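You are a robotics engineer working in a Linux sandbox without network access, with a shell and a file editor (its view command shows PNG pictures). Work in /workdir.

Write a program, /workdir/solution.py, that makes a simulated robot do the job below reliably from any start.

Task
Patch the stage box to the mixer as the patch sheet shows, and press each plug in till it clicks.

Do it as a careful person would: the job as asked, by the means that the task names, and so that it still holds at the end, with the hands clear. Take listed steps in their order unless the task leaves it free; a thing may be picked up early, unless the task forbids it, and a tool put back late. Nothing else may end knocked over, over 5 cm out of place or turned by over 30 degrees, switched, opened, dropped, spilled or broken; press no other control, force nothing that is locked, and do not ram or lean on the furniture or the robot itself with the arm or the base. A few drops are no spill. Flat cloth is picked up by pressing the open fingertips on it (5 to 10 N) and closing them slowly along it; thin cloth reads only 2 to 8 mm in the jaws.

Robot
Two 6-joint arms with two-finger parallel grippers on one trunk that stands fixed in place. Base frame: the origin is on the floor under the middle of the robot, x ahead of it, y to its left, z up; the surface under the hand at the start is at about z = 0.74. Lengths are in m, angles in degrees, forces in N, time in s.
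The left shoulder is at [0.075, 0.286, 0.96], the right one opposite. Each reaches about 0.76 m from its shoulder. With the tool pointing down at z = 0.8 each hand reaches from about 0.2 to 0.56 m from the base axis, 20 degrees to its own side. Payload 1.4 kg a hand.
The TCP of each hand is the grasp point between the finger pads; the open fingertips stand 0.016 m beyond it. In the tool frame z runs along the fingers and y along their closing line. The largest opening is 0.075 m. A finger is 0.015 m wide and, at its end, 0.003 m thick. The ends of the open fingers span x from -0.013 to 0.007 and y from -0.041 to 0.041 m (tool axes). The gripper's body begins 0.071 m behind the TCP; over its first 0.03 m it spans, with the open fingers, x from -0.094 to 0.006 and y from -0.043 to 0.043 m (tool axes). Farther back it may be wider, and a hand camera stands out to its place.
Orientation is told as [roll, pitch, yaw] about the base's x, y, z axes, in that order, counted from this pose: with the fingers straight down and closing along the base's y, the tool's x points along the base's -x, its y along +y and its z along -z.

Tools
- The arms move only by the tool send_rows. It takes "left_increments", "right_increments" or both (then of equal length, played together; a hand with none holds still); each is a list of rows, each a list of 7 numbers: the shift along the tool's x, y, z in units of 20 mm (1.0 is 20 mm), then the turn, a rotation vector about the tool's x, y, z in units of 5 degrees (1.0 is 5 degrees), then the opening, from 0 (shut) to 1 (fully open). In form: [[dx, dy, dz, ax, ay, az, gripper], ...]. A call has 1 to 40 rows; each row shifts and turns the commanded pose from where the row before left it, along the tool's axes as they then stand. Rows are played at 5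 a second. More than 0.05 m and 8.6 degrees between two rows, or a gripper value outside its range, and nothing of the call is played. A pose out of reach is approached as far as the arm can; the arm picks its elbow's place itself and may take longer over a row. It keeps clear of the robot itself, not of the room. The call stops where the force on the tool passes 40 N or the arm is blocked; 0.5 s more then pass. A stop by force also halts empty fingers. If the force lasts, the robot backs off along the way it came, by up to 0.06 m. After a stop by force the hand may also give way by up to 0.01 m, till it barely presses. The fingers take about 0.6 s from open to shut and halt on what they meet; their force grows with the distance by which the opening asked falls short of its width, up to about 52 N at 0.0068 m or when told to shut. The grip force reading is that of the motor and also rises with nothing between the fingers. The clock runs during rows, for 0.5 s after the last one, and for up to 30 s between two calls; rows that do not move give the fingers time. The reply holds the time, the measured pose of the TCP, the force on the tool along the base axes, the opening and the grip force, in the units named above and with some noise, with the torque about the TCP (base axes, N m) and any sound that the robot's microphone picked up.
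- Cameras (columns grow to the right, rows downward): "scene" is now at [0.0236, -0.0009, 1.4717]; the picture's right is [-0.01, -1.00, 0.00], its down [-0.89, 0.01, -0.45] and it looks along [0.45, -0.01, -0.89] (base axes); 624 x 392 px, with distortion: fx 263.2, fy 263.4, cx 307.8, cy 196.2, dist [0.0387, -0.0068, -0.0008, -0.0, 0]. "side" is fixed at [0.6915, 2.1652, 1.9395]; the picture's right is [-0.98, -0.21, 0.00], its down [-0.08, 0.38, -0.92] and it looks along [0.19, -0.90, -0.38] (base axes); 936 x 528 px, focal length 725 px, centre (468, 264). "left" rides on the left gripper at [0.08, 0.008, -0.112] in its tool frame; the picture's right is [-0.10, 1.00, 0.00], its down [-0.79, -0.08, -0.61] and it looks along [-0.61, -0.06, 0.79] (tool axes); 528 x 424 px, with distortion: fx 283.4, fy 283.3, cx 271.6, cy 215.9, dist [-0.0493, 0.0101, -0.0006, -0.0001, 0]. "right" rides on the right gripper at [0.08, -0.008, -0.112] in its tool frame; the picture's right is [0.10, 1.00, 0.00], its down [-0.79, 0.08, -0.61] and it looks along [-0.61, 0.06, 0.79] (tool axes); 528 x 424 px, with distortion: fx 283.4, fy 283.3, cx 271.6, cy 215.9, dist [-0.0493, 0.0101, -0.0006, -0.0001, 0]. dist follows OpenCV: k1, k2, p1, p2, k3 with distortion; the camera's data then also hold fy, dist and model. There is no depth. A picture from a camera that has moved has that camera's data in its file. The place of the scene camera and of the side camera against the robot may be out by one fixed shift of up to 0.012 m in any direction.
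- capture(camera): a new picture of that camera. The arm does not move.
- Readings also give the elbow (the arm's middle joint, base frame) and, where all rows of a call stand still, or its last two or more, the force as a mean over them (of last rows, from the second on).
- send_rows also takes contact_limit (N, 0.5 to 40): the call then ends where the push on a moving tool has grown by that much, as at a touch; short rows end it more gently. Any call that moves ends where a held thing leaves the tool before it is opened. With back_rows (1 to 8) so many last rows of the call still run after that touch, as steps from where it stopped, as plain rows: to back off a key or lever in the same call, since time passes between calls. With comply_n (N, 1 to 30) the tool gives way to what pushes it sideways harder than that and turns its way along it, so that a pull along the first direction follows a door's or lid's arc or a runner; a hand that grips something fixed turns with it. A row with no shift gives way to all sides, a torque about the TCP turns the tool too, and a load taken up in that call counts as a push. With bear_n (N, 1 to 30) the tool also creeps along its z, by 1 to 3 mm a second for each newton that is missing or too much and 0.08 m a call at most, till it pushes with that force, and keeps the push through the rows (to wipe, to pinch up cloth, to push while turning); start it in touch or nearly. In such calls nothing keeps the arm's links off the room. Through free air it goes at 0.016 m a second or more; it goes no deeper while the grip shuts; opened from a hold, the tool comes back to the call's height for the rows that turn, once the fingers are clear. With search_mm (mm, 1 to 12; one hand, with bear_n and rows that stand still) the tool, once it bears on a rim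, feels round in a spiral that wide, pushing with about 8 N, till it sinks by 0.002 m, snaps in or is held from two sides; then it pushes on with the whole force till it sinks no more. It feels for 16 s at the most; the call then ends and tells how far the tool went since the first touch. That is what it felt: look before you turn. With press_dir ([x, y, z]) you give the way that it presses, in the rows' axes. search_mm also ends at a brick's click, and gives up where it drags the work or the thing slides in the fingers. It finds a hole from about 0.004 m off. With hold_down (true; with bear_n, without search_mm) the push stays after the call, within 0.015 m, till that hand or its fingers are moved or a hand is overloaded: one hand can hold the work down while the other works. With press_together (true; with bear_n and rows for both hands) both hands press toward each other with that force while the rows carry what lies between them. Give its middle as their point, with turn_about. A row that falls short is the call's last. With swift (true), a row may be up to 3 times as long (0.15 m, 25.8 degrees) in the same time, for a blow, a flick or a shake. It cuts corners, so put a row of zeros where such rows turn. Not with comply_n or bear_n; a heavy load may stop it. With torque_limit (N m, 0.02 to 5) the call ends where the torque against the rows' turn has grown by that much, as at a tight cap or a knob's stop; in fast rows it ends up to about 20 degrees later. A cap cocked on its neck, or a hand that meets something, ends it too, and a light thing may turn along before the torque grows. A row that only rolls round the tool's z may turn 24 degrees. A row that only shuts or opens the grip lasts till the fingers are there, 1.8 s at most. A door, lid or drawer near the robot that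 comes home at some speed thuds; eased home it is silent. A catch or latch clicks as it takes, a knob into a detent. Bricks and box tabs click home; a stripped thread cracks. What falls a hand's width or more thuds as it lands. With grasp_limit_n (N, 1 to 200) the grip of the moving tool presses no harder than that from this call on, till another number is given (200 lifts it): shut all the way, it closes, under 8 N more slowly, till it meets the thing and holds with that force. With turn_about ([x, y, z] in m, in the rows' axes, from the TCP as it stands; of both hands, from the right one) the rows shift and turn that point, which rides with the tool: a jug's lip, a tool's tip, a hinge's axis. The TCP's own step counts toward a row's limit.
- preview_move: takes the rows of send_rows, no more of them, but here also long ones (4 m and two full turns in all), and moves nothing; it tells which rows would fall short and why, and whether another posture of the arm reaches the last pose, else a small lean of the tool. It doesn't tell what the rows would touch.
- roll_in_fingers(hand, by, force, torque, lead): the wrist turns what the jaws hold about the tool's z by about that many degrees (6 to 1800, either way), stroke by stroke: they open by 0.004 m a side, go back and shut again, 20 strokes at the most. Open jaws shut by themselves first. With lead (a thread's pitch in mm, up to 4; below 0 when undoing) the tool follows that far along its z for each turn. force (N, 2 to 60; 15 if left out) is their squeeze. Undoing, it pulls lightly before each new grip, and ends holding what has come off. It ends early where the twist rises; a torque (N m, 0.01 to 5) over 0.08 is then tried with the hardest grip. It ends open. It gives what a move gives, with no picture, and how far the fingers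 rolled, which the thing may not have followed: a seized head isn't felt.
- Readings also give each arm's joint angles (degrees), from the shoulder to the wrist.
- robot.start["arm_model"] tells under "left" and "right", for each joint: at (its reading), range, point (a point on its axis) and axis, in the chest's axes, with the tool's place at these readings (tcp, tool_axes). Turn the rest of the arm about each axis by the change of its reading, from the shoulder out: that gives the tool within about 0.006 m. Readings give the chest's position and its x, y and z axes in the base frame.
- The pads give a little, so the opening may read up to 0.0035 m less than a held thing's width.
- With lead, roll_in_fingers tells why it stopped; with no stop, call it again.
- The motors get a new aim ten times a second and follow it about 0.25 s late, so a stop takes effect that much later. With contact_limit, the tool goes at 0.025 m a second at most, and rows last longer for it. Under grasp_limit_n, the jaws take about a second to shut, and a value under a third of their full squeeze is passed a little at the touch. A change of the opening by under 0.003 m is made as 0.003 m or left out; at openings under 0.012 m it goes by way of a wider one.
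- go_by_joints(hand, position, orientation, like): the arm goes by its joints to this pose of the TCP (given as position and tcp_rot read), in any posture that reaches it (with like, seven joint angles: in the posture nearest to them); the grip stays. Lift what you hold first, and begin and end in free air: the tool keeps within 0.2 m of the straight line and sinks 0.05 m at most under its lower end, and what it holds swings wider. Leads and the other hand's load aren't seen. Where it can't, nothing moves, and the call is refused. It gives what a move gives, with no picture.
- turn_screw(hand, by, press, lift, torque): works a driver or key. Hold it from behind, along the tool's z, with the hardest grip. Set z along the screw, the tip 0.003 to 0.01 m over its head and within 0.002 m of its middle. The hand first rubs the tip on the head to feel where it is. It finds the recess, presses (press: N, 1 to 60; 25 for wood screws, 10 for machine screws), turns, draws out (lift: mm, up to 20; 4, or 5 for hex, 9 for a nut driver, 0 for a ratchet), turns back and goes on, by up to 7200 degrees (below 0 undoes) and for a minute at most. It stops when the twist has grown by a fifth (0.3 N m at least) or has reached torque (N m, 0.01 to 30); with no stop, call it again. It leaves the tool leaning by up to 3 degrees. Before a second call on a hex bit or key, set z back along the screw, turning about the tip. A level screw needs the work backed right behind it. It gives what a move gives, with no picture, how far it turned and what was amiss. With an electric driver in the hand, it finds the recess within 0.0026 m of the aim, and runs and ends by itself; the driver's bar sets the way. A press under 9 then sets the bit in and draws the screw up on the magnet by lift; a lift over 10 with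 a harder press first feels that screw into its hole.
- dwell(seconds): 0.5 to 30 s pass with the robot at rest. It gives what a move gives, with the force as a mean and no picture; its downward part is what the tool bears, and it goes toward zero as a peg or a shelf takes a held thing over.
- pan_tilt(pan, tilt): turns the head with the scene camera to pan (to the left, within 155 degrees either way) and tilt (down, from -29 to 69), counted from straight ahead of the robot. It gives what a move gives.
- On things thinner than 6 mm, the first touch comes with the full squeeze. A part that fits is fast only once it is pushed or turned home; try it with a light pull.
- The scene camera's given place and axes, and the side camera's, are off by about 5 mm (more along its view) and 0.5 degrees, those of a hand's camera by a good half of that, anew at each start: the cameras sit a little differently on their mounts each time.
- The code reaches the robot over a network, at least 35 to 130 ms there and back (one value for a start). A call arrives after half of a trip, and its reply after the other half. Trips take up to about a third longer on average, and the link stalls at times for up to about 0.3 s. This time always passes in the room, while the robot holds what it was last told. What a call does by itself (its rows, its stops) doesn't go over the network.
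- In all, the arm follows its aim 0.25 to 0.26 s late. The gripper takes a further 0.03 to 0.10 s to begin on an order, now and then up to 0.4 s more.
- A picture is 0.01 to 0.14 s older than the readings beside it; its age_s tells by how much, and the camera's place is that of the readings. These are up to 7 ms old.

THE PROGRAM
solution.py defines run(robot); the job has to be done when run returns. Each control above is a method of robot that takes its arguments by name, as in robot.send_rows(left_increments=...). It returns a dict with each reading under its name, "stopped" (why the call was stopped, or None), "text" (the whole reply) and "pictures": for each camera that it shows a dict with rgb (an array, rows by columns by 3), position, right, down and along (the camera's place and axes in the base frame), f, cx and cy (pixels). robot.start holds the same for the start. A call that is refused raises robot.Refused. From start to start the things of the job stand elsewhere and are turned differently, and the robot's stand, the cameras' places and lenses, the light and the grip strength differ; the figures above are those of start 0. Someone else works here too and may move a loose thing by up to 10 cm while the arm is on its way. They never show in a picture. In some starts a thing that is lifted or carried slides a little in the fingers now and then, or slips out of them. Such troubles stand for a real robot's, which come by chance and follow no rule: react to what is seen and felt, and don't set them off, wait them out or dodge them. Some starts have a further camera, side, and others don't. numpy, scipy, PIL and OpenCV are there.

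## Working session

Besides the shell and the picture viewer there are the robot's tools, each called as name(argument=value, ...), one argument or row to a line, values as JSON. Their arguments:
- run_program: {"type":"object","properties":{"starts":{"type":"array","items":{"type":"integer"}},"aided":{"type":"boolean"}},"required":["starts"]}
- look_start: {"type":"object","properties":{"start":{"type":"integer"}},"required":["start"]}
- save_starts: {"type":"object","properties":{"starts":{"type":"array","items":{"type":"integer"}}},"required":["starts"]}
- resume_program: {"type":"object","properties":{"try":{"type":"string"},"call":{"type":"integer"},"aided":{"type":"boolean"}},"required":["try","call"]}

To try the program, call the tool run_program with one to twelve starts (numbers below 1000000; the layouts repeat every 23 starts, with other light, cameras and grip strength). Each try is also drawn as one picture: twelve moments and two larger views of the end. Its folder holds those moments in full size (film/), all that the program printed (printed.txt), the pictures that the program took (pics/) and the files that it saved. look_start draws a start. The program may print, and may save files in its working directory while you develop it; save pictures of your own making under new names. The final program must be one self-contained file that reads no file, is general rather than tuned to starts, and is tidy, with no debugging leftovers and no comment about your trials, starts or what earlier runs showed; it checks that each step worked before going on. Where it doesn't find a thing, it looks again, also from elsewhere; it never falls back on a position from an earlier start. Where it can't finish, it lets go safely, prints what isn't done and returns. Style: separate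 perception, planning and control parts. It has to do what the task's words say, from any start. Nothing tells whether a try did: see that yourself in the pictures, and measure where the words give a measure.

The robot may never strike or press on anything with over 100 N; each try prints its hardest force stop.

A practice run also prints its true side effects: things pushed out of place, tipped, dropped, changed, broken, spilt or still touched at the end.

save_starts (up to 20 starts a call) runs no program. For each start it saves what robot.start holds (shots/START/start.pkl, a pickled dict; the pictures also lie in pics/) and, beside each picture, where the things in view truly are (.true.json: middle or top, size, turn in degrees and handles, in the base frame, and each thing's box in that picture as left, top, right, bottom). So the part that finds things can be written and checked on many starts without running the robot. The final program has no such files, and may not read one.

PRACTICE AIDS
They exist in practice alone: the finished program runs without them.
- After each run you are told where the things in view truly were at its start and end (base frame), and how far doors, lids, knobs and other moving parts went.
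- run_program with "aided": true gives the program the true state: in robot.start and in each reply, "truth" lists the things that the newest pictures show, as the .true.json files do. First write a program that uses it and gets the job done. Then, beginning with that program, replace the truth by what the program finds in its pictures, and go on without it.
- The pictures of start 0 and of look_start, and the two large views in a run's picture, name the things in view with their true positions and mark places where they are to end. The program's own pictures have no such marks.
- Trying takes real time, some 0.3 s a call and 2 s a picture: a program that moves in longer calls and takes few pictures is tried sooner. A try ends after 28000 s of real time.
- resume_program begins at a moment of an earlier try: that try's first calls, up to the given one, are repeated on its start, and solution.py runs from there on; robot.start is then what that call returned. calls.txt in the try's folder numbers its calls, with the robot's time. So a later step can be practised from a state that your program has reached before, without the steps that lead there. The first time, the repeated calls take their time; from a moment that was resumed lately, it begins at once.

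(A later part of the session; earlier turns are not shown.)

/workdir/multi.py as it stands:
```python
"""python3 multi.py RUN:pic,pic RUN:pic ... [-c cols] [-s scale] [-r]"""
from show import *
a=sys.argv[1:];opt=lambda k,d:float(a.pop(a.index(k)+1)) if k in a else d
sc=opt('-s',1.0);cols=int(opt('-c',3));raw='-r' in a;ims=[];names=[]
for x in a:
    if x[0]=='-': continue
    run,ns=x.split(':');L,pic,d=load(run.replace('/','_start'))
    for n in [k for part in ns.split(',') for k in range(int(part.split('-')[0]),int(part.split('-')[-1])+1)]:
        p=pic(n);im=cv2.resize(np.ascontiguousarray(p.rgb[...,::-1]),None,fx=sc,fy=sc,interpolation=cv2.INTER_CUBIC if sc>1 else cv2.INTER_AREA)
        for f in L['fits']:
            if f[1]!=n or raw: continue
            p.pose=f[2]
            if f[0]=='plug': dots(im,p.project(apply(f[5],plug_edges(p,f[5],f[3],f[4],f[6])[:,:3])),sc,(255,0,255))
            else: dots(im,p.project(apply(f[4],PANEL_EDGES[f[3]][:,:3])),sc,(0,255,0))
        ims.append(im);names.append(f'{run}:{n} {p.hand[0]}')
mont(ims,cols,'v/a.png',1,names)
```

```bash
cd /workdir && cat dev/hooks.py; sed -n 535,600p runs/032_start73/log.txt | cut -c1-220
```

```text
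import pickle, time, traceback
np.set_printoptions(precision=1,suppress=True,linewidth=220)
DEV={'n':0,'call':0,'fits':[],'truth':{},'pics':{},'depth':0}
CAP=2300
SC=np.r_[[1000]*3,[1/DEG]*3]
def desc(g):
    z=g[:3,2];b=np.arccos(-z[2])/DEG*(1 if g[2,0]<0 else -1);c=apply(g,CAMERA_MOUNT['left'][:3,3]*[1,0,1])
    return '%s%.0f b%.0f f%.0f'%('R' if holds_rear(g) else 'N',apply(g,8*MM*Z)[2]*1000,b,np.arctan2(z[1],z[0])/DEG)
LOG=[]
def say(*a):
    if not LOG: LOG.append(open('log.txt','w'))
    LOG[0].write(' '*DEV['depth']+' '.join(str(x) for x in a)+'\n');LOG[0].flush()
import builtins
def print(*a):
    say('!!',*a)
    if ' plug: ' not in str(a[0]) or 'Traceback' in str(a[0]): builtins.print(*a)
class TimeUp(BaseException): pass
class Spy:
    def __init__(s,r): s.r=r;s.start=r.start;s.Refused=r.Refused
    def capture(s,camera):
        r=s.r.capture(camera=camera);DEV['n']+=1;DEV['call']+=1
        for t in r.get('truth',[]): DEV['truth'][t['name']]=t
        return r
    def send_rows(s,**k):
        if DEV.get('preview') and len(list(k.values())[0])>4:
            t=s.r.preview_move(**{a:b for a,b in k.items() if 'incr' in a})['text'];DEV['call']+=1
            if 'short' in t or DEV['preview']==1: say('PREVIEW',t[:600]);DEV['preview']=2
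        r=s.r.send_rows(**k);DEV['call']+=1
        if r['clock']>CAP: raise TimeUp()
        h='left' if 'left_increments' in k else 'right'
        extra=[l for l in r['text'].split('\n') if l.strip() and not l.startswith(('left','right','chest','head','clock','stops so'))]
        F=np.array(r[h+'_contact_force'])
        if extra or r['stopped'] or len(k)>1 or np.linalg.norm(F)>18: say('#%d'%DEV['call'],h,{a:b for a,b in k.items() if 'incr' not in a and a!='press_dir'},'t%.0f'%r['clock'],'F',F,'w',r[h+'_gripper_width'],'STOP' if r['stopped'] else '',r['stopped'] or '',extra)
        return r
    def go_by_joints(s,**k):
        DEV['call']+=1
        try: r=s.r.go_by_joints(**k)
        except Exception as e: say('RELAX REFUSED',e);raise
        extra=[l for l in r['text'].split('\n') if l.strip() and not l.startswith(('left','right','chest','head','clock'))]
        d=(np.array(r[k['hand']+'_position'])-k['position'])*1000
        if any('heard' in l for l in extra) or r['stopped'] or abs(d).max()>12: say('RELAX',d,r['stopped'],extra)
        return r
    def __getattr__(s,n): return getattr(s.r,n)
def wrap(cls,name,after=None,before=None):
    f=getattr(cls,name)
    def g(self,*a,**k):
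        if before: say('>',name,before(self,*a,**k));DEV['depth']+=1
        try: r=f(self,*a,**k)
        finally:
            if before: DEV['depth']-=1
        if after:
            t=after(self,r,*a,**k)
            if t: say(name,t)
        return r
    setattr(cls,name,g)
def _pic(self,p,hand):
    p.n=DEV['n'];DEV['pics'][p.n]=dict(pose=p.pose,grippers=p.grippers,hand=hand,call=DEV['call'],read=p.read,focal=p.focal,centre=p.centre,distortion=p.distortion)
wrap(Arms,'picture',_pic)
_fp=fit_plug
def fit_plug(picture,colour,kind,prior,stiff,*a,**k):
    f=_fp(picture,colour,kind,prior,stiff,*a,**k)
    if kind and 'least_score' not in k:
        DEV['fits'].append(('plug',picture.n,picture.pose,colour,kind,f.pose,f.with_stripe,prior,stiff))
        say('pic%d %s fit'%(picture.n,picture.hand),colour,kind,'share %.2f n%.0f sc%.1f fr%.2f st%d'%(f.share,f.count,f.score,f.front,f.with_stripe),step_between(prior,f.pose)*SC,'' if f.good() else 'BAD')
    return f
_fps=find_plugs
def find_plugs(picture,colour,*a):
    r=_fps(picture,colour,*a)
    for f in r:
        DEV['fits'].append(('plug',picture.n,picture.pose,colour,f.kind() or 'female',f.pose,f.with_stripe,None,None));say(' found',colour,f.kind(),'fr%.2f s%.2f n%.0f sc%.1f st%d'%(f.front,f.share,f.count,f.score,f.with_stripe),f.pose[:3,3]*1000,f.pose[:3,2])
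    return r
def _scan(self,r,p,*a):
    o=[]
    for pl in r:
        t=DEV['truth'].get(str(pl));o.append('%s%s%s%s'%(pl.colour[0],pl.kind[0],(pl.middle()*1000).round().astype(int),'' if not t else 'e%.0f'%(1000*np.linalg.norm(pl.middle()-t['centre']))))
    return 'pic%d '%p.n+' '.join(o)
wrap(Job,'scan',_scan)
_fpa=fit_panel
def fit_panel(picture,name,pose,a,b):
    f=_fpa(picture,name,pose,a,b)
    if b<=2*DEG and a>2.5*MM:
        DEV['fits'].append(('panel',picture.n,picture.pose,name,f.pose));say('pic%d'%picture.n,name,'share %.2f n%.0f/%.0f'%(f.share,f.count,f.expected),step_between(pose,f.pose)*SC)
    return f
for _n in ('pick','insert','hand_over','locate','put_down','pull_aside','recover','try_socket','tug','free_cord','drive_home','lift_clear'): wrap(Job,_n,before=lambda s,p,*a,**k:'%s call%d t%.0f cpu%.0f'%(p,DEV['call'],s.arms.reading['clock'],time.process_time()))
wrap(Job,'study_grasp',lambda s,r,p,*a,**k:'%s %s w%.1f'%(s.hand,desc(s.held),s.arms.opening(s.hand)*1000))
wrap(Job,'sight_socket',lambda s,r,p,*a,**k:'tip %s tilt %s F %s'%(r[1]*1000,step_between(r[0],p.pose)[3:]/DEG,s.arms.force(s.hand)))
wrap(GraspPlanner,'picks',lambda s,r,*a:['%.1f %s %s o%.0f'%(c,h,desc(g),o*1000) for c,h,g,o in r[:2]] or 'none')
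wrap(GraspPlanner,'next_hand_over',lambda s,r,g,held,*a:'%s at %s gap %.0f'%(desc(r[0]),(r[1][:3,3]*1000).round(),grasps_gap(g,held,r[0][None])[0]*1000))
wrap(GraspPlanner,'hoist',lambda s,r,h,held,now,l:'%s land %s'%([(forward(h,q)[:3,3]*1000).round() for q in r],apply(l,22*MM*Z)*1000))
wrap(Arms,'grip',lambda s,r,h,o:'w%.1f'%(s.opening(h)*1000) if o==0 and not s.holds_plug(h) else '')
wrap(Arms,'settle',lambda s,r,h,goal,*a,**k:'%s'%(step_between(goal,s.tool(h))*SC))
wrap(Arms,'follow',lambda s,r,h,path,*a,**k:('lag %s F %s'%(s.lags[h][0]*1000,s.force(h)) if np.linalg.norm(s.lags[h][0])>0.008 else '') if r else 'FAILED lag '+str(s.lags[h].ravel()*SC)+' %s miss %s goal %s q %s now %s'%(h,step_between(forward(h,path[-1]),s.tool(h))*SC,forward(h,path[-1])[:3,3]*1000,s.calibration.read_joints(h,path[-1])/DEG,s._read_joints(h)/DEG))
wrap(Job,'press',lambda s,r,p,socket,held,d,f:'%dN %s'%(f,step_between(socket,s.arms.tool(s.hand)@inverse(held))*SC))
def dump(job=None):
    pickle.dump({'fits':DEV['fits'],'pics':DEV['pics'],'panels':job and {n:job.calibration.panel(n) for n in job.calibration.place_of},'cal':job and job.calibration.__dict__|{'mount_fits':{}},'plugs':job and {str(p):p.pose for p in job.plugs}},open('log.pkl','wb'))

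for _n in ('find_panel_again','survey','calibrate','read_sheet','inspect','withdraw','give_way'): wrap(Job,_n,before=lambda s,*a,**k:'%s call%d t%.0f cpu%.0f'%(a,DEV['call'],s.arms.reading['clock'],time.process_time()))
wrap(Calibration,'add_sight',lambda s,r,hand,read,cam,name,fit,moved:'pic%d %s %s s%.2f %s %s'%(DEV['n'],hand,name,fit.share,fit.pose[:3,3]*1000,'NEW PLACE' if moved else ''))
wrap(Job,'look_into_sockets',lambda s,r,*a:{str(p):round(h*1000,1) for p,h in r.items()} or 'nothing')
wrap(Job,'read_sheet',lambda s,r:[(str(p),p.index) for p in s.plugs])
wrap(Job,'__init__',lambda s,r,*a:DEV.update(job=s))
_run=run
def run(robot):
    try: _run(Spy(robot))
    except TimeUp: print('TIME UP')
    except Exception: print(traceback.format_exc())
    job=DEV['job']
    import resource
    print('SEATED',len(job.room.seated),*['%s%s%d'%(p.colour[0],p.kind[0].upper(),p.setbacks) for p in job.plugs if p.setbacks])
    dump(job)
  pic137 left fit red male share 0.91 n53 sc3.5 fr0.37 st1 [ 0.2  0.2  0.   0.3 -0.6  0.9] 
  study_grasp left R31 b30 f12 w18.5
  pic137 mixer share 0.97 n204/210 [-0.6  0.8 -1.8  0.3  0.7  0.2]
  sight_socket tip [-0.8 -0.1 -1.7] tilt [ 0.2 -0.7  0.9] F [0.1 0.3 2.8]
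  press 8N [-2.2  0.   6.6  0.2  0.6  0. ]
  pic138 left fit red male share 0.88 n51 sc3.5 fr0.33 st1 [ 0.2 -0.  -0.1  0.1 -0.2 -0.4] 
  study_grasp left R31 b30 f13 w18.5
  pic138 mixer share 0.95 n197/208 [-1.7  0.8 -2.7  0.3  0.8  0.1]
  sight_socket tip [-0.4 -0.1 -5.2] tilt [ 0.5 -0.6  0.6] F [-1.7  2.1  6.1]
  > drive_home red male plug call839 t1084 cpu80
   press 10N [-2.2  0.3  4.   0.   0.6 -0.1]
   press 14N [-3.5  0.3  0.5 -0.   0.7 -0.4]
   #842 left {} t1088 F [-3.2  2.7 15.8] w 0.0185   ['heard: snap']
   press 18N [-5.   1.4 -2.4  0.3  1.  -0.4]
   press 0N [-0.5  0.6  1.7 -0.   0.1 -0.1]
> pick yellow male plug call849 t1101 cpu80
 > locate yellow male plug call849 t1101 cpu80
   found yellow male fr0.72 s0.98 n50 sc3.6 st0 [490.9 188.9 750.7] [ 0.2 -1.  -0. ]
  scan pic139 ym[496 168 750]
  pic139 mixer share 0.00 n0/0 [0. 0. 0. 0. 0. 0.]
  pic139 stage box share 0.91 n36/39 [-5.3  1.2 -4.6  0.2  0.8 -0.4]
 picks ['3.3 left N5 b-125 f152 o38', '3.6 left N4 b-114 f139 o38']
 pic140 left fit yellow male share 0.90 n46 sc3.6 fr0.70 st0 [  1.8  -3.2  -1.4  -0.4  -1.5 -21.4] 
 settle [ 0.1  1.2 -0.1 -0.2  0.2  0.1]
 pic141 left fit yellow male share 0.94 n48 sc3.6 fr0.66 st0 [-1.3  1.   2.7 -0.3  0.3 13.7] 
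 settle [-0.3 -0.3 -1.  -0.   0.1 -0.2]
 pic142 left fit yellow male share 0.98 n47 sc3.7 fr0.47 st0 [-4.1 -0.1  1.8 -0.3  2.3 10.2] 
 study_grasp left N2 b-123 f160 w18.2
> hand_over yellow male plug call867 t1128 cpu85
 next_hand_over R32 b19 f0 at [ 537.   87. 1026.] gap 8
 pic143 left fit yellow male share 0.98 n49 sc3.8 fr0.33 st0 [-2.7  0.9  0.5  0.2  0.1  8. ] 
 study_grasp left N2 b-123 f162 w18.2
 pic144 right fit yellow male share 0.84 n51 sc3.5 fr0.55 st1 [-0.2 -1.7 -3.8  0.3  0.5 58.5] 
 follow lag [ 2.6 -3.6 -6.9] F [ 1.8 -2.  -1.4]
 settle [ 0.   2.8 -2.  -0.3  0.1  0.9]
 pic145 right fit yellow male share 0.86 n53 sc3.5 fr0.53 st1 [-0.9 -0.1  0.   0.3  0.2 -1.5] 
 settle [ 2.8 -0.3 -1.9 -0.   0.5  0.1]
 pic146 right fit yellow male share 0.92 n31 sc3.5 fr0.63 st0 [ 0.9  1.  -0.4  0.3 -1.1 -3.8] 
 study_grasp right R33 b18 f-53 w18.2
> insert yellow male plug call908 t1182 cpu88
 follow lag [-2.9  8.1 -0.7] F [2.6 1.1 0.4]
 pic147 right fit yellow male share 0.93 n29 sc3.4 fr0.45 st0 [-0.7  0.  -0.2  0.5  1.   0. ] 
 study_grasp right R34 b19 f-52 w18.2
 > try_socket yellow male plug call934 t1219 cpu88
  pic148 right fit yellow male share 0.93 n27 sc3.4 fr0.39 st0 [ 0.  -0.4 -0.6  0.2  0.6 -0.1] 
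  pic148 right fit yellow male share 0.95 n26 sc3.4 fr0.39 st0 [ 0.1 -0.6 -1.1  0.5  1.   0.7] 
  study_grasp right R34 b19 f-52 w18.2
  pic148 mixer share 0.94 n71/76 [-0.4  0.1 -1.4 -0.3  0.1  0.1]
  sight_socket tip [ 0.2  0.8 21.4] tilt [ 0.5 -0.1  0.2] F [-0.5  0.7  0.1]
  settle [ 0.1  0.5 -0.6  0.   0.3 -0.2]
  pic149 right fit yellow male share 0.95 n28 sc3.4 fr0.28 st0 [-0.1 -0.5 -0.4 -0.1  0.7  0. ] 
  pic149 right fit yellow male share 0.95 n27 sc3.4 fr0.28 st0 [-0.1 -0.5 -0.5 -0.   0.7 -0.1] 
  study_grasp right R34 b19 f-52 w18.2
  pic149 mixer share 0.95 n81/85 [-0.3 -0.8 -1.  -0.2  0.2 -0.1]
  sight_socket tip [0.2 1.7 8.4] tilt [0.2 0.  0.4] F [-0.2  0.6  0.5]
  settle [ 0.5 -0.7  0.6 -0.1 -0.   0.3]
  pic150 right fit yellow male share 0.93 n27 sc3.4 fr0.24 st0 [-0.1 -0.3 -0.1 -0.3  0.4 -0. ] 
  pic150 right fit yellow male share 0.93 n27 sc3.4 fr0.24 st0 [-0.2 -0.3 -0.1 -0.2  0.4  0. ] 
  study_grasp right R34 b19 f-52 w18.2
  pic150 mixer share 0.95 n84/88 [-0.4 -0.9 -0.9 -0.1  0.2 -0.1]
  sight_socket tip [-0.6  0.3  1.6] tilt [ 0.  -0.1 -0.2] F [4.7 2.5 0. ]
  press 3N [-0.4  0.4 10.7  0.1 -0.  -0. ]
  pic151 right fit yellow male share 0.94 n26 sc3.4 fr0.23 st0 [ 0.  -0.7 -0.2 -0.8  0.3 -0. ] 
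  pic151 right fit yellow male share 0.94 n26 sc3.4 fr0.23 st0 [ 0.  -0.7 -0.3 -0.7  0.3  0. ] 
  study_grasp right R34 b19 f-52 w18.2
  pic151 mixer share 0.96 n85/88 [-1.  -0.4 -0.8 -0.   0.3 -0. ]
```

```bash
cd /workdir && sed -n 600,760p runs/032_start73/log.txt | grep -v "study_grasp" | cut -c1-170 | awk '!s[substr($0,1,28)]++ || !/fit/' | head -130; python3 multi.py 032/73:144,145,146,149 -c 2
```

```text
  pic151 mixer share 0.96 n85/88 [-1.  -0.4 -0.8 -0.   0.3 -0. ]
  sight_socket tip [ 0.   0.2 -2.7] tilt [-0.  -0.2 -0.1] F [-0.7  0.4  1.5]
  press 8N [-0.9  0.2  8.7  0.3  0.  -0.1]
  pic152 right fit yellow male share 0.96 n27 sc3.4 fr0.20 st0 [ 0.  -0.7 -0.2 -0.7  0.2  0. ] 
  pic152 mixer share 0.94 n84/89 [-1.4 -0.7 -1.5 -0.   0.4 -0. ]
  sight_socket tip [ 0.1  0.2 -4.7] tilt [ 0.2 -0.3 -0.1] F [-0.1  1.   5.8]
  > drive_home yellow male plug call945 t1227 cpu89
   press 10N [-1.   0.6  4.4  0.3 -0.1  0. ]
   press 14N [-1.6  1.2  1.2  0.3  0.   0.1]
   #948 right {} t1231 F [ 1.5 -0.6 18.8] w 0.0182   []
   press 18N [-1.9  0.9 -0.6  0.3  0.2  0.1]
   #949 right {} t1232 F [ 0.6  0.6 21.7] w 0.0182   []
   press 22N [-2.2  0.7 -1.3  0.4  0.4  0. ]
   #950 right {} t1233 F [-0.5 -0.1 22.7] w 0.0182   []
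   press 26N [-5.   0.2 -2.9  0.3  0.9  0.1]
   #951 right {} t1234 F [ 1.3  0.1 26.8] w 0.0182   []
   press 30N [-7.2  0.2 -6.2  0.2  1.5  0.2]
   #952 right {} t1235 F [ 2.2 -0.5 29.1] w 0.0182   []
   press 34N [-7.9  0.2 -6.9  0.2  1.7  0.2]
   #953 right {} t1236 F [ 3.4  1.1 33.1] w 0.0182   []
   press 38N [-8.6 -0.1 -7.5  0.3  1.8  0.1]
   press 0N [-0.1  0.8  0.8  0.3 -0.   0.1]
   pic153 right fit yellow male share 0.89 n25 sc3.4 fr0.19 st0 [-0.4 -0.2  0.1 -0.1  1.   4.5] 
   pic153 mixer share 0.93 n92/98 [-1.1 -0.1 -1.4 -0.   0.3  0. ]
   sight_socket tip [  0.3   0.  -12.5] tilt [ 0.3 -0.2  0.1] F [-0.5  0.6  7.3]
   press 10N [-1.3  0.5  0.1  0.2  0.3  0.1]
   press 14N [-1.6  0.5 -0.4  0.3  0.4  0.1]
   #959 right {} t1242 F [-0.3 -0.6 20.7] w 0.0182   []
   press 18N [-1.9  0.5 -0.7  0.4  0.6  0.1]
   #960 right {} t1243 F [ 0.3 -0.6 24.2] w 0.0182   []
   press 22N [-4.9  0.6 -2.8  0.2  1.   0.2]
   #961 right {} t1244 F [ 0.3 -0.5 26.2] w 0.0182   []
   press 26N [-6.9  0.1 -5.6  0.1  1.7  0.2]
   #962 right {} t1245 F [ 2.4  0.2 30.1] w 0.0182   []
   press 30N [-7.5 -0.2 -6.5  0.1  1.8  0.2]
   #963 right {} t1246 F [ 0.3  0.5 33. ] w 0.0182   []
   press 34N [-8.1 -0.1 -6.9  0.1  1.9  0.2]
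   #964 right {} t1247 F [ 2.3  0.5 36.4] w 0.0182   []
   press 38N [-8.5 -0.1 -8.2  0.2  1.7  0.3]
   press 0N [-0.1  1.1  0.7  0.3 -0.2  0.3]
   pic154 right fit yellow male share 0.90 n26 sc3.4 fr0.21 st0 [-0.4 -0.4  0.4  0.2  1.5  2.9] 
   pic154 mixer share 0.94 n93/99 [-1.9  1.2 -1.5 -0.   0.4  0.2]
   sight_socket tip [  0.4   0.1 -13.2] tilt [ 0.4 -0.4  0.2] F [-1.5 -0.9  4.9]
   press 10N [-0.7  0.5 -0.2  0.   0.1  0.1]
   press 14N [-1.   0.7 -0.7  0.1  0.2  0.1]
   #970 right {} t1253 F [ 0.2 -1.2 20.4] w 0.0182   []
   press 18N [-1.4  0.8 -1.   0.1  0.3  0.1]
   #971 right {} t1254 F [-0.5 -1.3 23.9] w 0.0182   []
   press 22N [-4.3  0.1 -3.  -0.1  0.8  0.1]
   #972 right {} t1255 F [ 0.7 -0.8 26. ] w 0.0182   []
   press 26N [-6.5 -0.3 -6.5 -0.2  1.4  0.2]
   #973 right {} t1256 F [ 1.5 -0.6 29.6] w 0.0182   []
   press 30N [-7.1 -0.5 -7.  -0.2  1.6  0.1]
   #974 right {} t1258 F [ 0.2 -2.5 32.9] w 0.0182   []
   press 34N [-7.8 -0.2 -7.5 -0.2  1.7  0.2]
   #975 right {} t1258 F [ 1.6 -0.3 36.1] w 0.0182   []
   press 38N [-8.3 -0.3 -7.9 -0.2  1.8  0.2]
   press 0N [ 0.2 -0.3  0.6 -0.2 -0.1  0.1]
   pic155 right fit yellow male share 0.95 n27 sc3.4 fr0.21 st0 [-0.3 -0.3  0.5  0.4  1.3 -2.2] 
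   pic155 mixer share 0.93 n92/99 [-1.6  1.3 -1.3 -0.   0.3  0.2]
   sight_socket tip [  0.3  -0.2 -13.3] tilt [-0.1 -0.1  0.1] F [-0.9 -1.   4.9]
  press 0N [-2.   0.1  0.7 -0.2  0.7  0.2]
  follow FAILED lag [ -3.7  -0.7 -21.3  -0.4   1.3  -0.5] right miss [ 7.8 -2.3 20.6  1.1  0.1  0.2] goal [ 388.2 -226.8  858.1] q [ 15.4  17.4 112.   42.2 107.7  63.2] n
 > try_socket yellow male plug call982 t1266 cpu90
  pic156 right fit yellow male share 0.94 n27 sc3.4 fr0.20 st0 [-0.2 -0.4  0.6  0.2  1.2 -1.1] 
  pic156 mixer share 0.94 n92/98 [-2.6 -1.5 -0.7 -0.1  0.1 -0.6]
  sight_socket tip [  0.2  -0.2 -12.2] tilt [-0.5  0.9  0. ] F [ 1.7  0.6 -0.4]
  follow FAILED lag [ -0.1  -0.1 -18.9  -0.4   1.1  -0. ] right miss [ 5.3  0.4 19.9  1.   0.2 -0.1] goal [ 384.9 -227.4  856.2] q [ 15.4  16.9 113.1  41.7 107.7  63.8] n
!! yellow male plug: the right hand did not get to its place
> recover yellow male plug call987 t1272 cpu91
> insert yellow male plug call987 t1272 cpu91
 pic157 right fit yellow male share 0.94 n32 sc3.5 fr0.60 st0 [-0.6  0.5  1.5 -0.1  0.4  5.2] 
 > try_socket yellow male plug call994 t1280 cpu91
  pic158 right fit yellow male share 0.99 n27 sc3.4 fr0.31 st0 [ 0.2 -0.6 -0.9  0.6  0.8  0.3] 
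  pic158 mixer share 0.97 n72/74 [-2.7 -4.2 -0.8 -0.2  0.  -1.2]
  sight_socket tip [ 7.8  4.7 21.8] tilt [ 0.2 -0.3  1.1] F [1.  0.3 0. ]
  settle [-0.4  0.4 -0.4  0.   0.1  0.1]
  pic159 right fit yellow male share 1.00 n28 sc3.4 fr0.28 st0 [ 0.1 -0.5 -0.4  0.2  0.3 -3.2] 
  pic159 mixer share 0.96 n78/82 [-2.8 -3.6 -0.3 -0.   0.1 -1.2]
  sight_socket tip [0.6 0.  8.2] tilt [-0.  -0.1 -0. ] F [ 0.1  0.1 -0.7]
  settle [ 0.3  0.1  0.5 -0.1  0.3  0.1]
  pic160 right fit yellow male share 1.00 n29 sc3.4 fr0.22 st0 [-0.1 -0.4 -0.6  0.8  0.9  1. ] 
  pic160 mixer share 0.26 n24/91 [ 1.6 -3.3  0.3  0.3  0.  -0.5]
  pic160 mixer share 0.96 n82/86 [ 2.1 -0.6 -4.1 -0.   0.1 -1.2]
  sight_socket tip [0.3 0.6 2.1] tilt [ 0.3 -0.1 -0. ] F [0.3 0.8 0. ]
  press 3N [-0.  -0.1 12.5  0.  -0.2  0.1]
  pic161 right fit yellow male share 0.98 n28 sc3.4 fr0.23 st0 [-0.6  0.5 -0.5  1.8  1.4 -2.4] 
  pic161 mixer share 0.28 n25/91 [ 1.3 -2.4 -0.2  0.2  0.1 -0.5]
  pic161 mixer share 0.94 n81/86 [ 1.5  0.9 -0.9 -0.1  0.3 -1. ]
  sight_socket tip [ 0.5 -0.9 -1.2] tilt [ 0.1 -0.4 -0.1] F [0.3 0.6 3. ]
  press 8N [-0.4 -0.3  9.3  0.   0.  -0.2]
  pic162 right fit yellow male share 0.97 n28 sc3.4 fr0.22 st0 [-0.6  0.5 -0.4  1.7  1.3 -3.1] 
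  pic162 mixer share 0.28 n26/93 [ 0.4 -2.4 -0.4  0.2  0.5 -0.3]
  pic162 mixer share 0.95 n82/86 [ 1.7  0.9  1.4 -0.1  0.4 -1.1]
  sight_socket tip [ 0.5 -0.9 -3.5] tilt [ 0.1 -0.3 -0.3] F [1.  0.6 4.5]
  > drive_home yellow male plug call1006 t1290 cpu92
   press 10N [-0.4 -0.6  5.   0.1  0.1 -0.2]
   press 14N [-0.9 -0.7  1.8  0.1  0.   0.1]
   #1009 right {} t1294 F [ 0.1  0.9 18.3] w 0.0182   []
   press 18N [-1.7  0.6  0.4  0.1  0.2  0.3]
   #1010 right {} t1295 F [-1.   1.5 21.2] w 0.0182   []
   press 22N [-2.1  0.4 -0.3  0.1  0.4  0.2]
   #1011 right {} t1296 F [ 0.1  1.4 23.9] w 0.0182   []
   press 26N [-4.4 -0.9 -1.8 -0.   0.9  0.2]
   #1012 right {} t1297 F [ 1.1  1.6 26.5] w 0.0182   []
   press 30N [-6.8 -0.6 -5.1 -0.1  1.5  0.3]
   #1013 right {} t1298 F [-0.3  1.2 29. ] w 0.0182   []
   press 34N [-7.6 -1.  -5.8 -0.2  1.7  0.2]
   #1014 right {} t1299 F [ 0.8  1.7 33.5] w 0.0182   []
   press 38N [-8.1 -0.7 -6.3 -0.   1.7  0.2]
   press 0N [ 0.1  0.1  1.7  0.1 -0.   0.1]
   pic163 right fit yellow male share 0.93 n27 sc3.4 fr0.20 st0 [-0.5  0.2 -0.2  1.   0.9  4.5] 
   pic163 mixer share 0.31 n29/95 [ 1.4 -2.8 -0.1  0.5  0.5 -0.5]
   pic163 mixer share 0.93 n87/93 [ 2.   0.4  9.6 -0.   0.3 -1.2]
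   sight_socket tip [  0.4  -0.4 -11.7] tilt [ 0.1 -0.3  0.2] F [-2.2  0.   4.9]
   press 10N [-0.6  0.1  1.2  0.1  0.2  0.2]
   press 14N [-1.5 -0.2  0.4  0.1  0.4  0.2]
   #1020 right {} t1305 F [-0.2  0.9 21.8] w 0.0182   []
   press 18N [-2.   0.2 -0.2  0.1  0.5  0.2]
   #1021 right {} t1306 F [-0.2  0.9 25. ] w 0.0182   []
   press 22N [-4.5 -0.7 -2.5 -0.   1.   0.1]
   #1022 right {} t1307 F [ 0.3  0.8 27.1] w 0.0182   []
   press 26N [-6.1 -0.5 -5.  -0.   1.3  0.2]
   #1023 right {} t1308 F [-1.6  1.1 31.4] w 0.0182   []
   press 30N [-7.5 -0.5 -5.7 -0.1  1.6  0.3]
   #1024 right {} t1309 F [ 0.1  1.5 34. ] w 0.0182   []
   press 34N [-7.4 -0.8 -6.1 -0.   1.7  0.2]
   #1025 right {} t1310 F [-1.1 -1.3  1.6] w 0.0182 STOP stopped in row 2 (right hand): the force on the tool passed its limit at 40 N (the readings are from after the st
   press 38N [ 0.   0.1  1.9 -0.1 -0.2  0.5]
   press 0N [ 0.1 -0.2  2.4 -0.1 -0.2  0.4]
```

View /workdir/v/a.png

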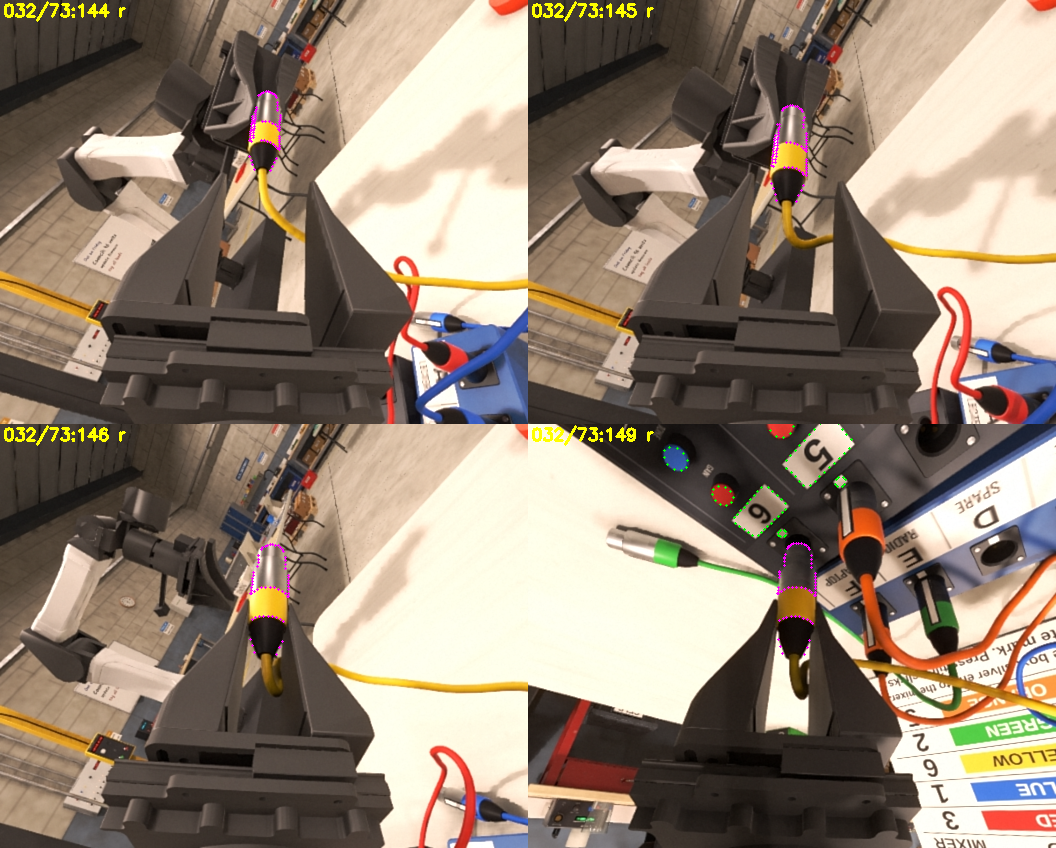

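```bash
cd /workdir && sed -n 760,860p runs/032_start73/log.txt | grep -v "^ *#\|press\|settle" | cut -c1-170 | awk '!s[substr($0,1,28)]++ || !/fit/' | head -60; grep -i "yellow" runs/032_start73/printed.txt | head; ls runs/032_start73
```

```text
   pic165 right fit yellow male share 0.94 n28 sc3.4 fr0.19 st0 [ 0.1 -0.7 -0.4  0.3  0.5 -1.1] 
   study_grasp right R32 b19 f-56 w18.2
   pic165 mixer share 0.31 n30/98 [ 1.6 -3.   0.   0.5  0.4 -0.6]
   pic165 mixer share 0.32 n30/93 [ 6.2 -5.  -5.6  3.8 -0.7 -0.4]
   sight_socket tip [  0.1   0.  -12. ] tilt [ 0.  -0.2  0.3] F [-3.9 -0.5  7.3]
  follow FAILED lag [ -1.6  -0.2 -21.   -0.2   0.8  -0.1] right miss [ 7.1  0.3 20.5  0.5  0.3  0.1] goal [ 383.3 -230.2  856.7] q [ 15.1  16.7 113.2  43.2 108.3  69.6] n
 > try_socket yellow male plug call1043 t1329 cpu93
  pic166 right fit yellow male share 0.93 n27 sc3.4 fr0.18 st0 [ 0.1 -0.5 -0.4  0.5  0.5  2.4] 
  study_grasp right R32 b19 f-56 w18.2
  pic166 mixer share 0.30 n28/95 [ 1.5 -2.8  0.6  0.3  0.2 -0.4]
  pic166 mixer share 0.32 n30/93 [ 5.6 -4.6 -4.4  4.4 -0.2 -0.2]
  sight_socket tip [  0.1   0.2 -11. ] tilt [ 0.1  0.2 -0.2] F [-3.  -1.1 -1.7]
  follow FAILED lag [ -1.4   0.3 -18.    0.1   0.6  -0. ] right miss [ 6.5  0.1 18.1  0.3  0.3  0.1] goal [ 383.3 -229.7  854.1] q [ 15.2  17.2 113.2  43.  108.3  69.6] n
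!! yellow male plug: the right hand did not get to its place
> recover yellow male plug call1048 t1334 cpu94
> insert yellow male plug call1048 t1334 cpu94
 pic167 right fit yellow male share 0.94 n33 sc3.5 fr0.60 st0 [ 0.2 -0.2 -0.2  0.3 -0.1 -0.2] 
 study_grasp right R32 b20 f-57 w18.2
 > try_socket yellow male plug call1056 t1345 cpu94
  pic168 right fit yellow male share 0.90 n26 sc3.4 fr0.34 st0 [ 0.3 -0.2 -0.8  0.9  0.5 -0.2] 
  study_grasp right R32 b20 f-57 w18.2
  pic168 mixer share 0.19 n15/78 [-2.7 -3.3 -1.  -0.4 -0.   2.3]
 > find_panel_again ('mixer',) call1057 t1345 cpu94
  add_sight pic169 right mixer s0.95 [ 389.1 -121.7  792.8] NEW PLACE
!! yellow male plug: the mixer is not where it was
> recover yellow male plug call1070 t1362 cpu95
> put_down yellow male plug call1070 t1362 cpu95
> pick blue male plug call1080 t1378 cpu96
 > locate blue male plug call1080 t1378 cpu96
   found yellow male fr0.71 s0.95 n77 sc4.0 st1 [386.5  85.1 748.4] [-0.5 -0.8  0.4]
   found blue male fr0.66 s0.83 n58 sc2.9 st1 [544.2  20.4 760.2] [-0.3 -0.6  0.7]
  scan pic170 ym[376  68 757] bm[538   6 776]
  pic170 mixer share 1.00 n263/264 [-3.   2.9 -2.4  0.2  0.3 -0.5]
  pic170 stage box share 1.00 n60/61 [-3.5  0.8 -2.5  0.4  0.7 -0.3]
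   found blue male fr0.67 s0.82 n64 sc3.0 st1 [552.2  22.1 756.9] [-0.2 -0.7  0.7]
  scan pic171 bm[548   6 771]
  pic171 mixer share 0.65 n36/55 [ 1.4 -4.  -3.  -0.1 -0.8  0. ]
  pic171 stage box share 0.95 n214/226 [ 0.7  3.3 -2.1  0.4  0.3  0.1]
 picks ['3.6 left N-2 b-75 f-50 o29', '4.3 left N0 b90 f-50 o24']
 pic172 left fit blue male share 0.80 n23 sc2.2 fr0.61 st0 [-0.1 -2.8  3.8  1.8  0.2  0.4] 
 pic173 left fit blue male share 0.94 n69 sc4.0 fr0.57 st1 [-0.5 -3.4  1.2  1.6  1.8 -6.4] 
 pic174 left fit blue male share 0.78 n22 sc2.2 fr0.58 st0 [ 2.9 -1.5 -1.5  1.2  0.1  4.1] 
 study_grasp left N-1 b-76 f-48 w18.5
> hand_over blue male plug call1098 t1419 cpu107
 next_hand_over R32 b19 f0 at [399. 172. 919.] gap 11
 pic175 left fit blue male share 0.89 n68 sc4.0 fr0.40 st1 [-0.5 -0.1  0.1  1.4  1.9 -3.6] 
 study_grasp left N-2 b-78 f-45 w18.5
 pic176 right fit blue male share 0.86 n63 sc3.9 fr0.50 st1 [ 6.8  3.4 -6.4  0.2  2.3  2.9] 
 pic177 right fit blue male share 0.86 n64 sc3.8 fr0.45 st1 [2.5 0.5 0.8 0.  0.4 0. ] 
 grip w0.0
!! blue male plug: the right hand missed the blue male plug
> recover blue male plug call1118 t1446 cpu108
> hand_over blue male plug call1139 t1469 cpu108
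 next_hand_over R32 b19 f0 at [493.  91. 955.] gap 11
 pic178 left fit blue male share 0.91 n68 sc4.0 fr0.37 st1 [ 1.3 -1.8 -3.2 -0.  -0.6 -7.1] 
 study_grasp left N2 b-78 f-40 w18.5
 pic179 right fit blue male share 0.83 n60 sc3.9 fr0.51 st1 [ 6.5  7.7 -8.9 -1.7  0.1  7.5] 
 pic180 right fit blue male share 0.85 n61 sc3.9 fr0.41 st1 [-0.1 -1.  -0.3 -0.   0.7  0.7] 
 pic181 right fit blue male share 0.91 n64 sc4.0 fr0.77 st1 [-6.4 -1.3  9.3 -1.1 -1.2 -9.3] 
 study_grasp right R23 b18 f12 w17.1
calls.txt
film
film.png
log.pkl
log.txt
pics
printed.txt
solution.py
```

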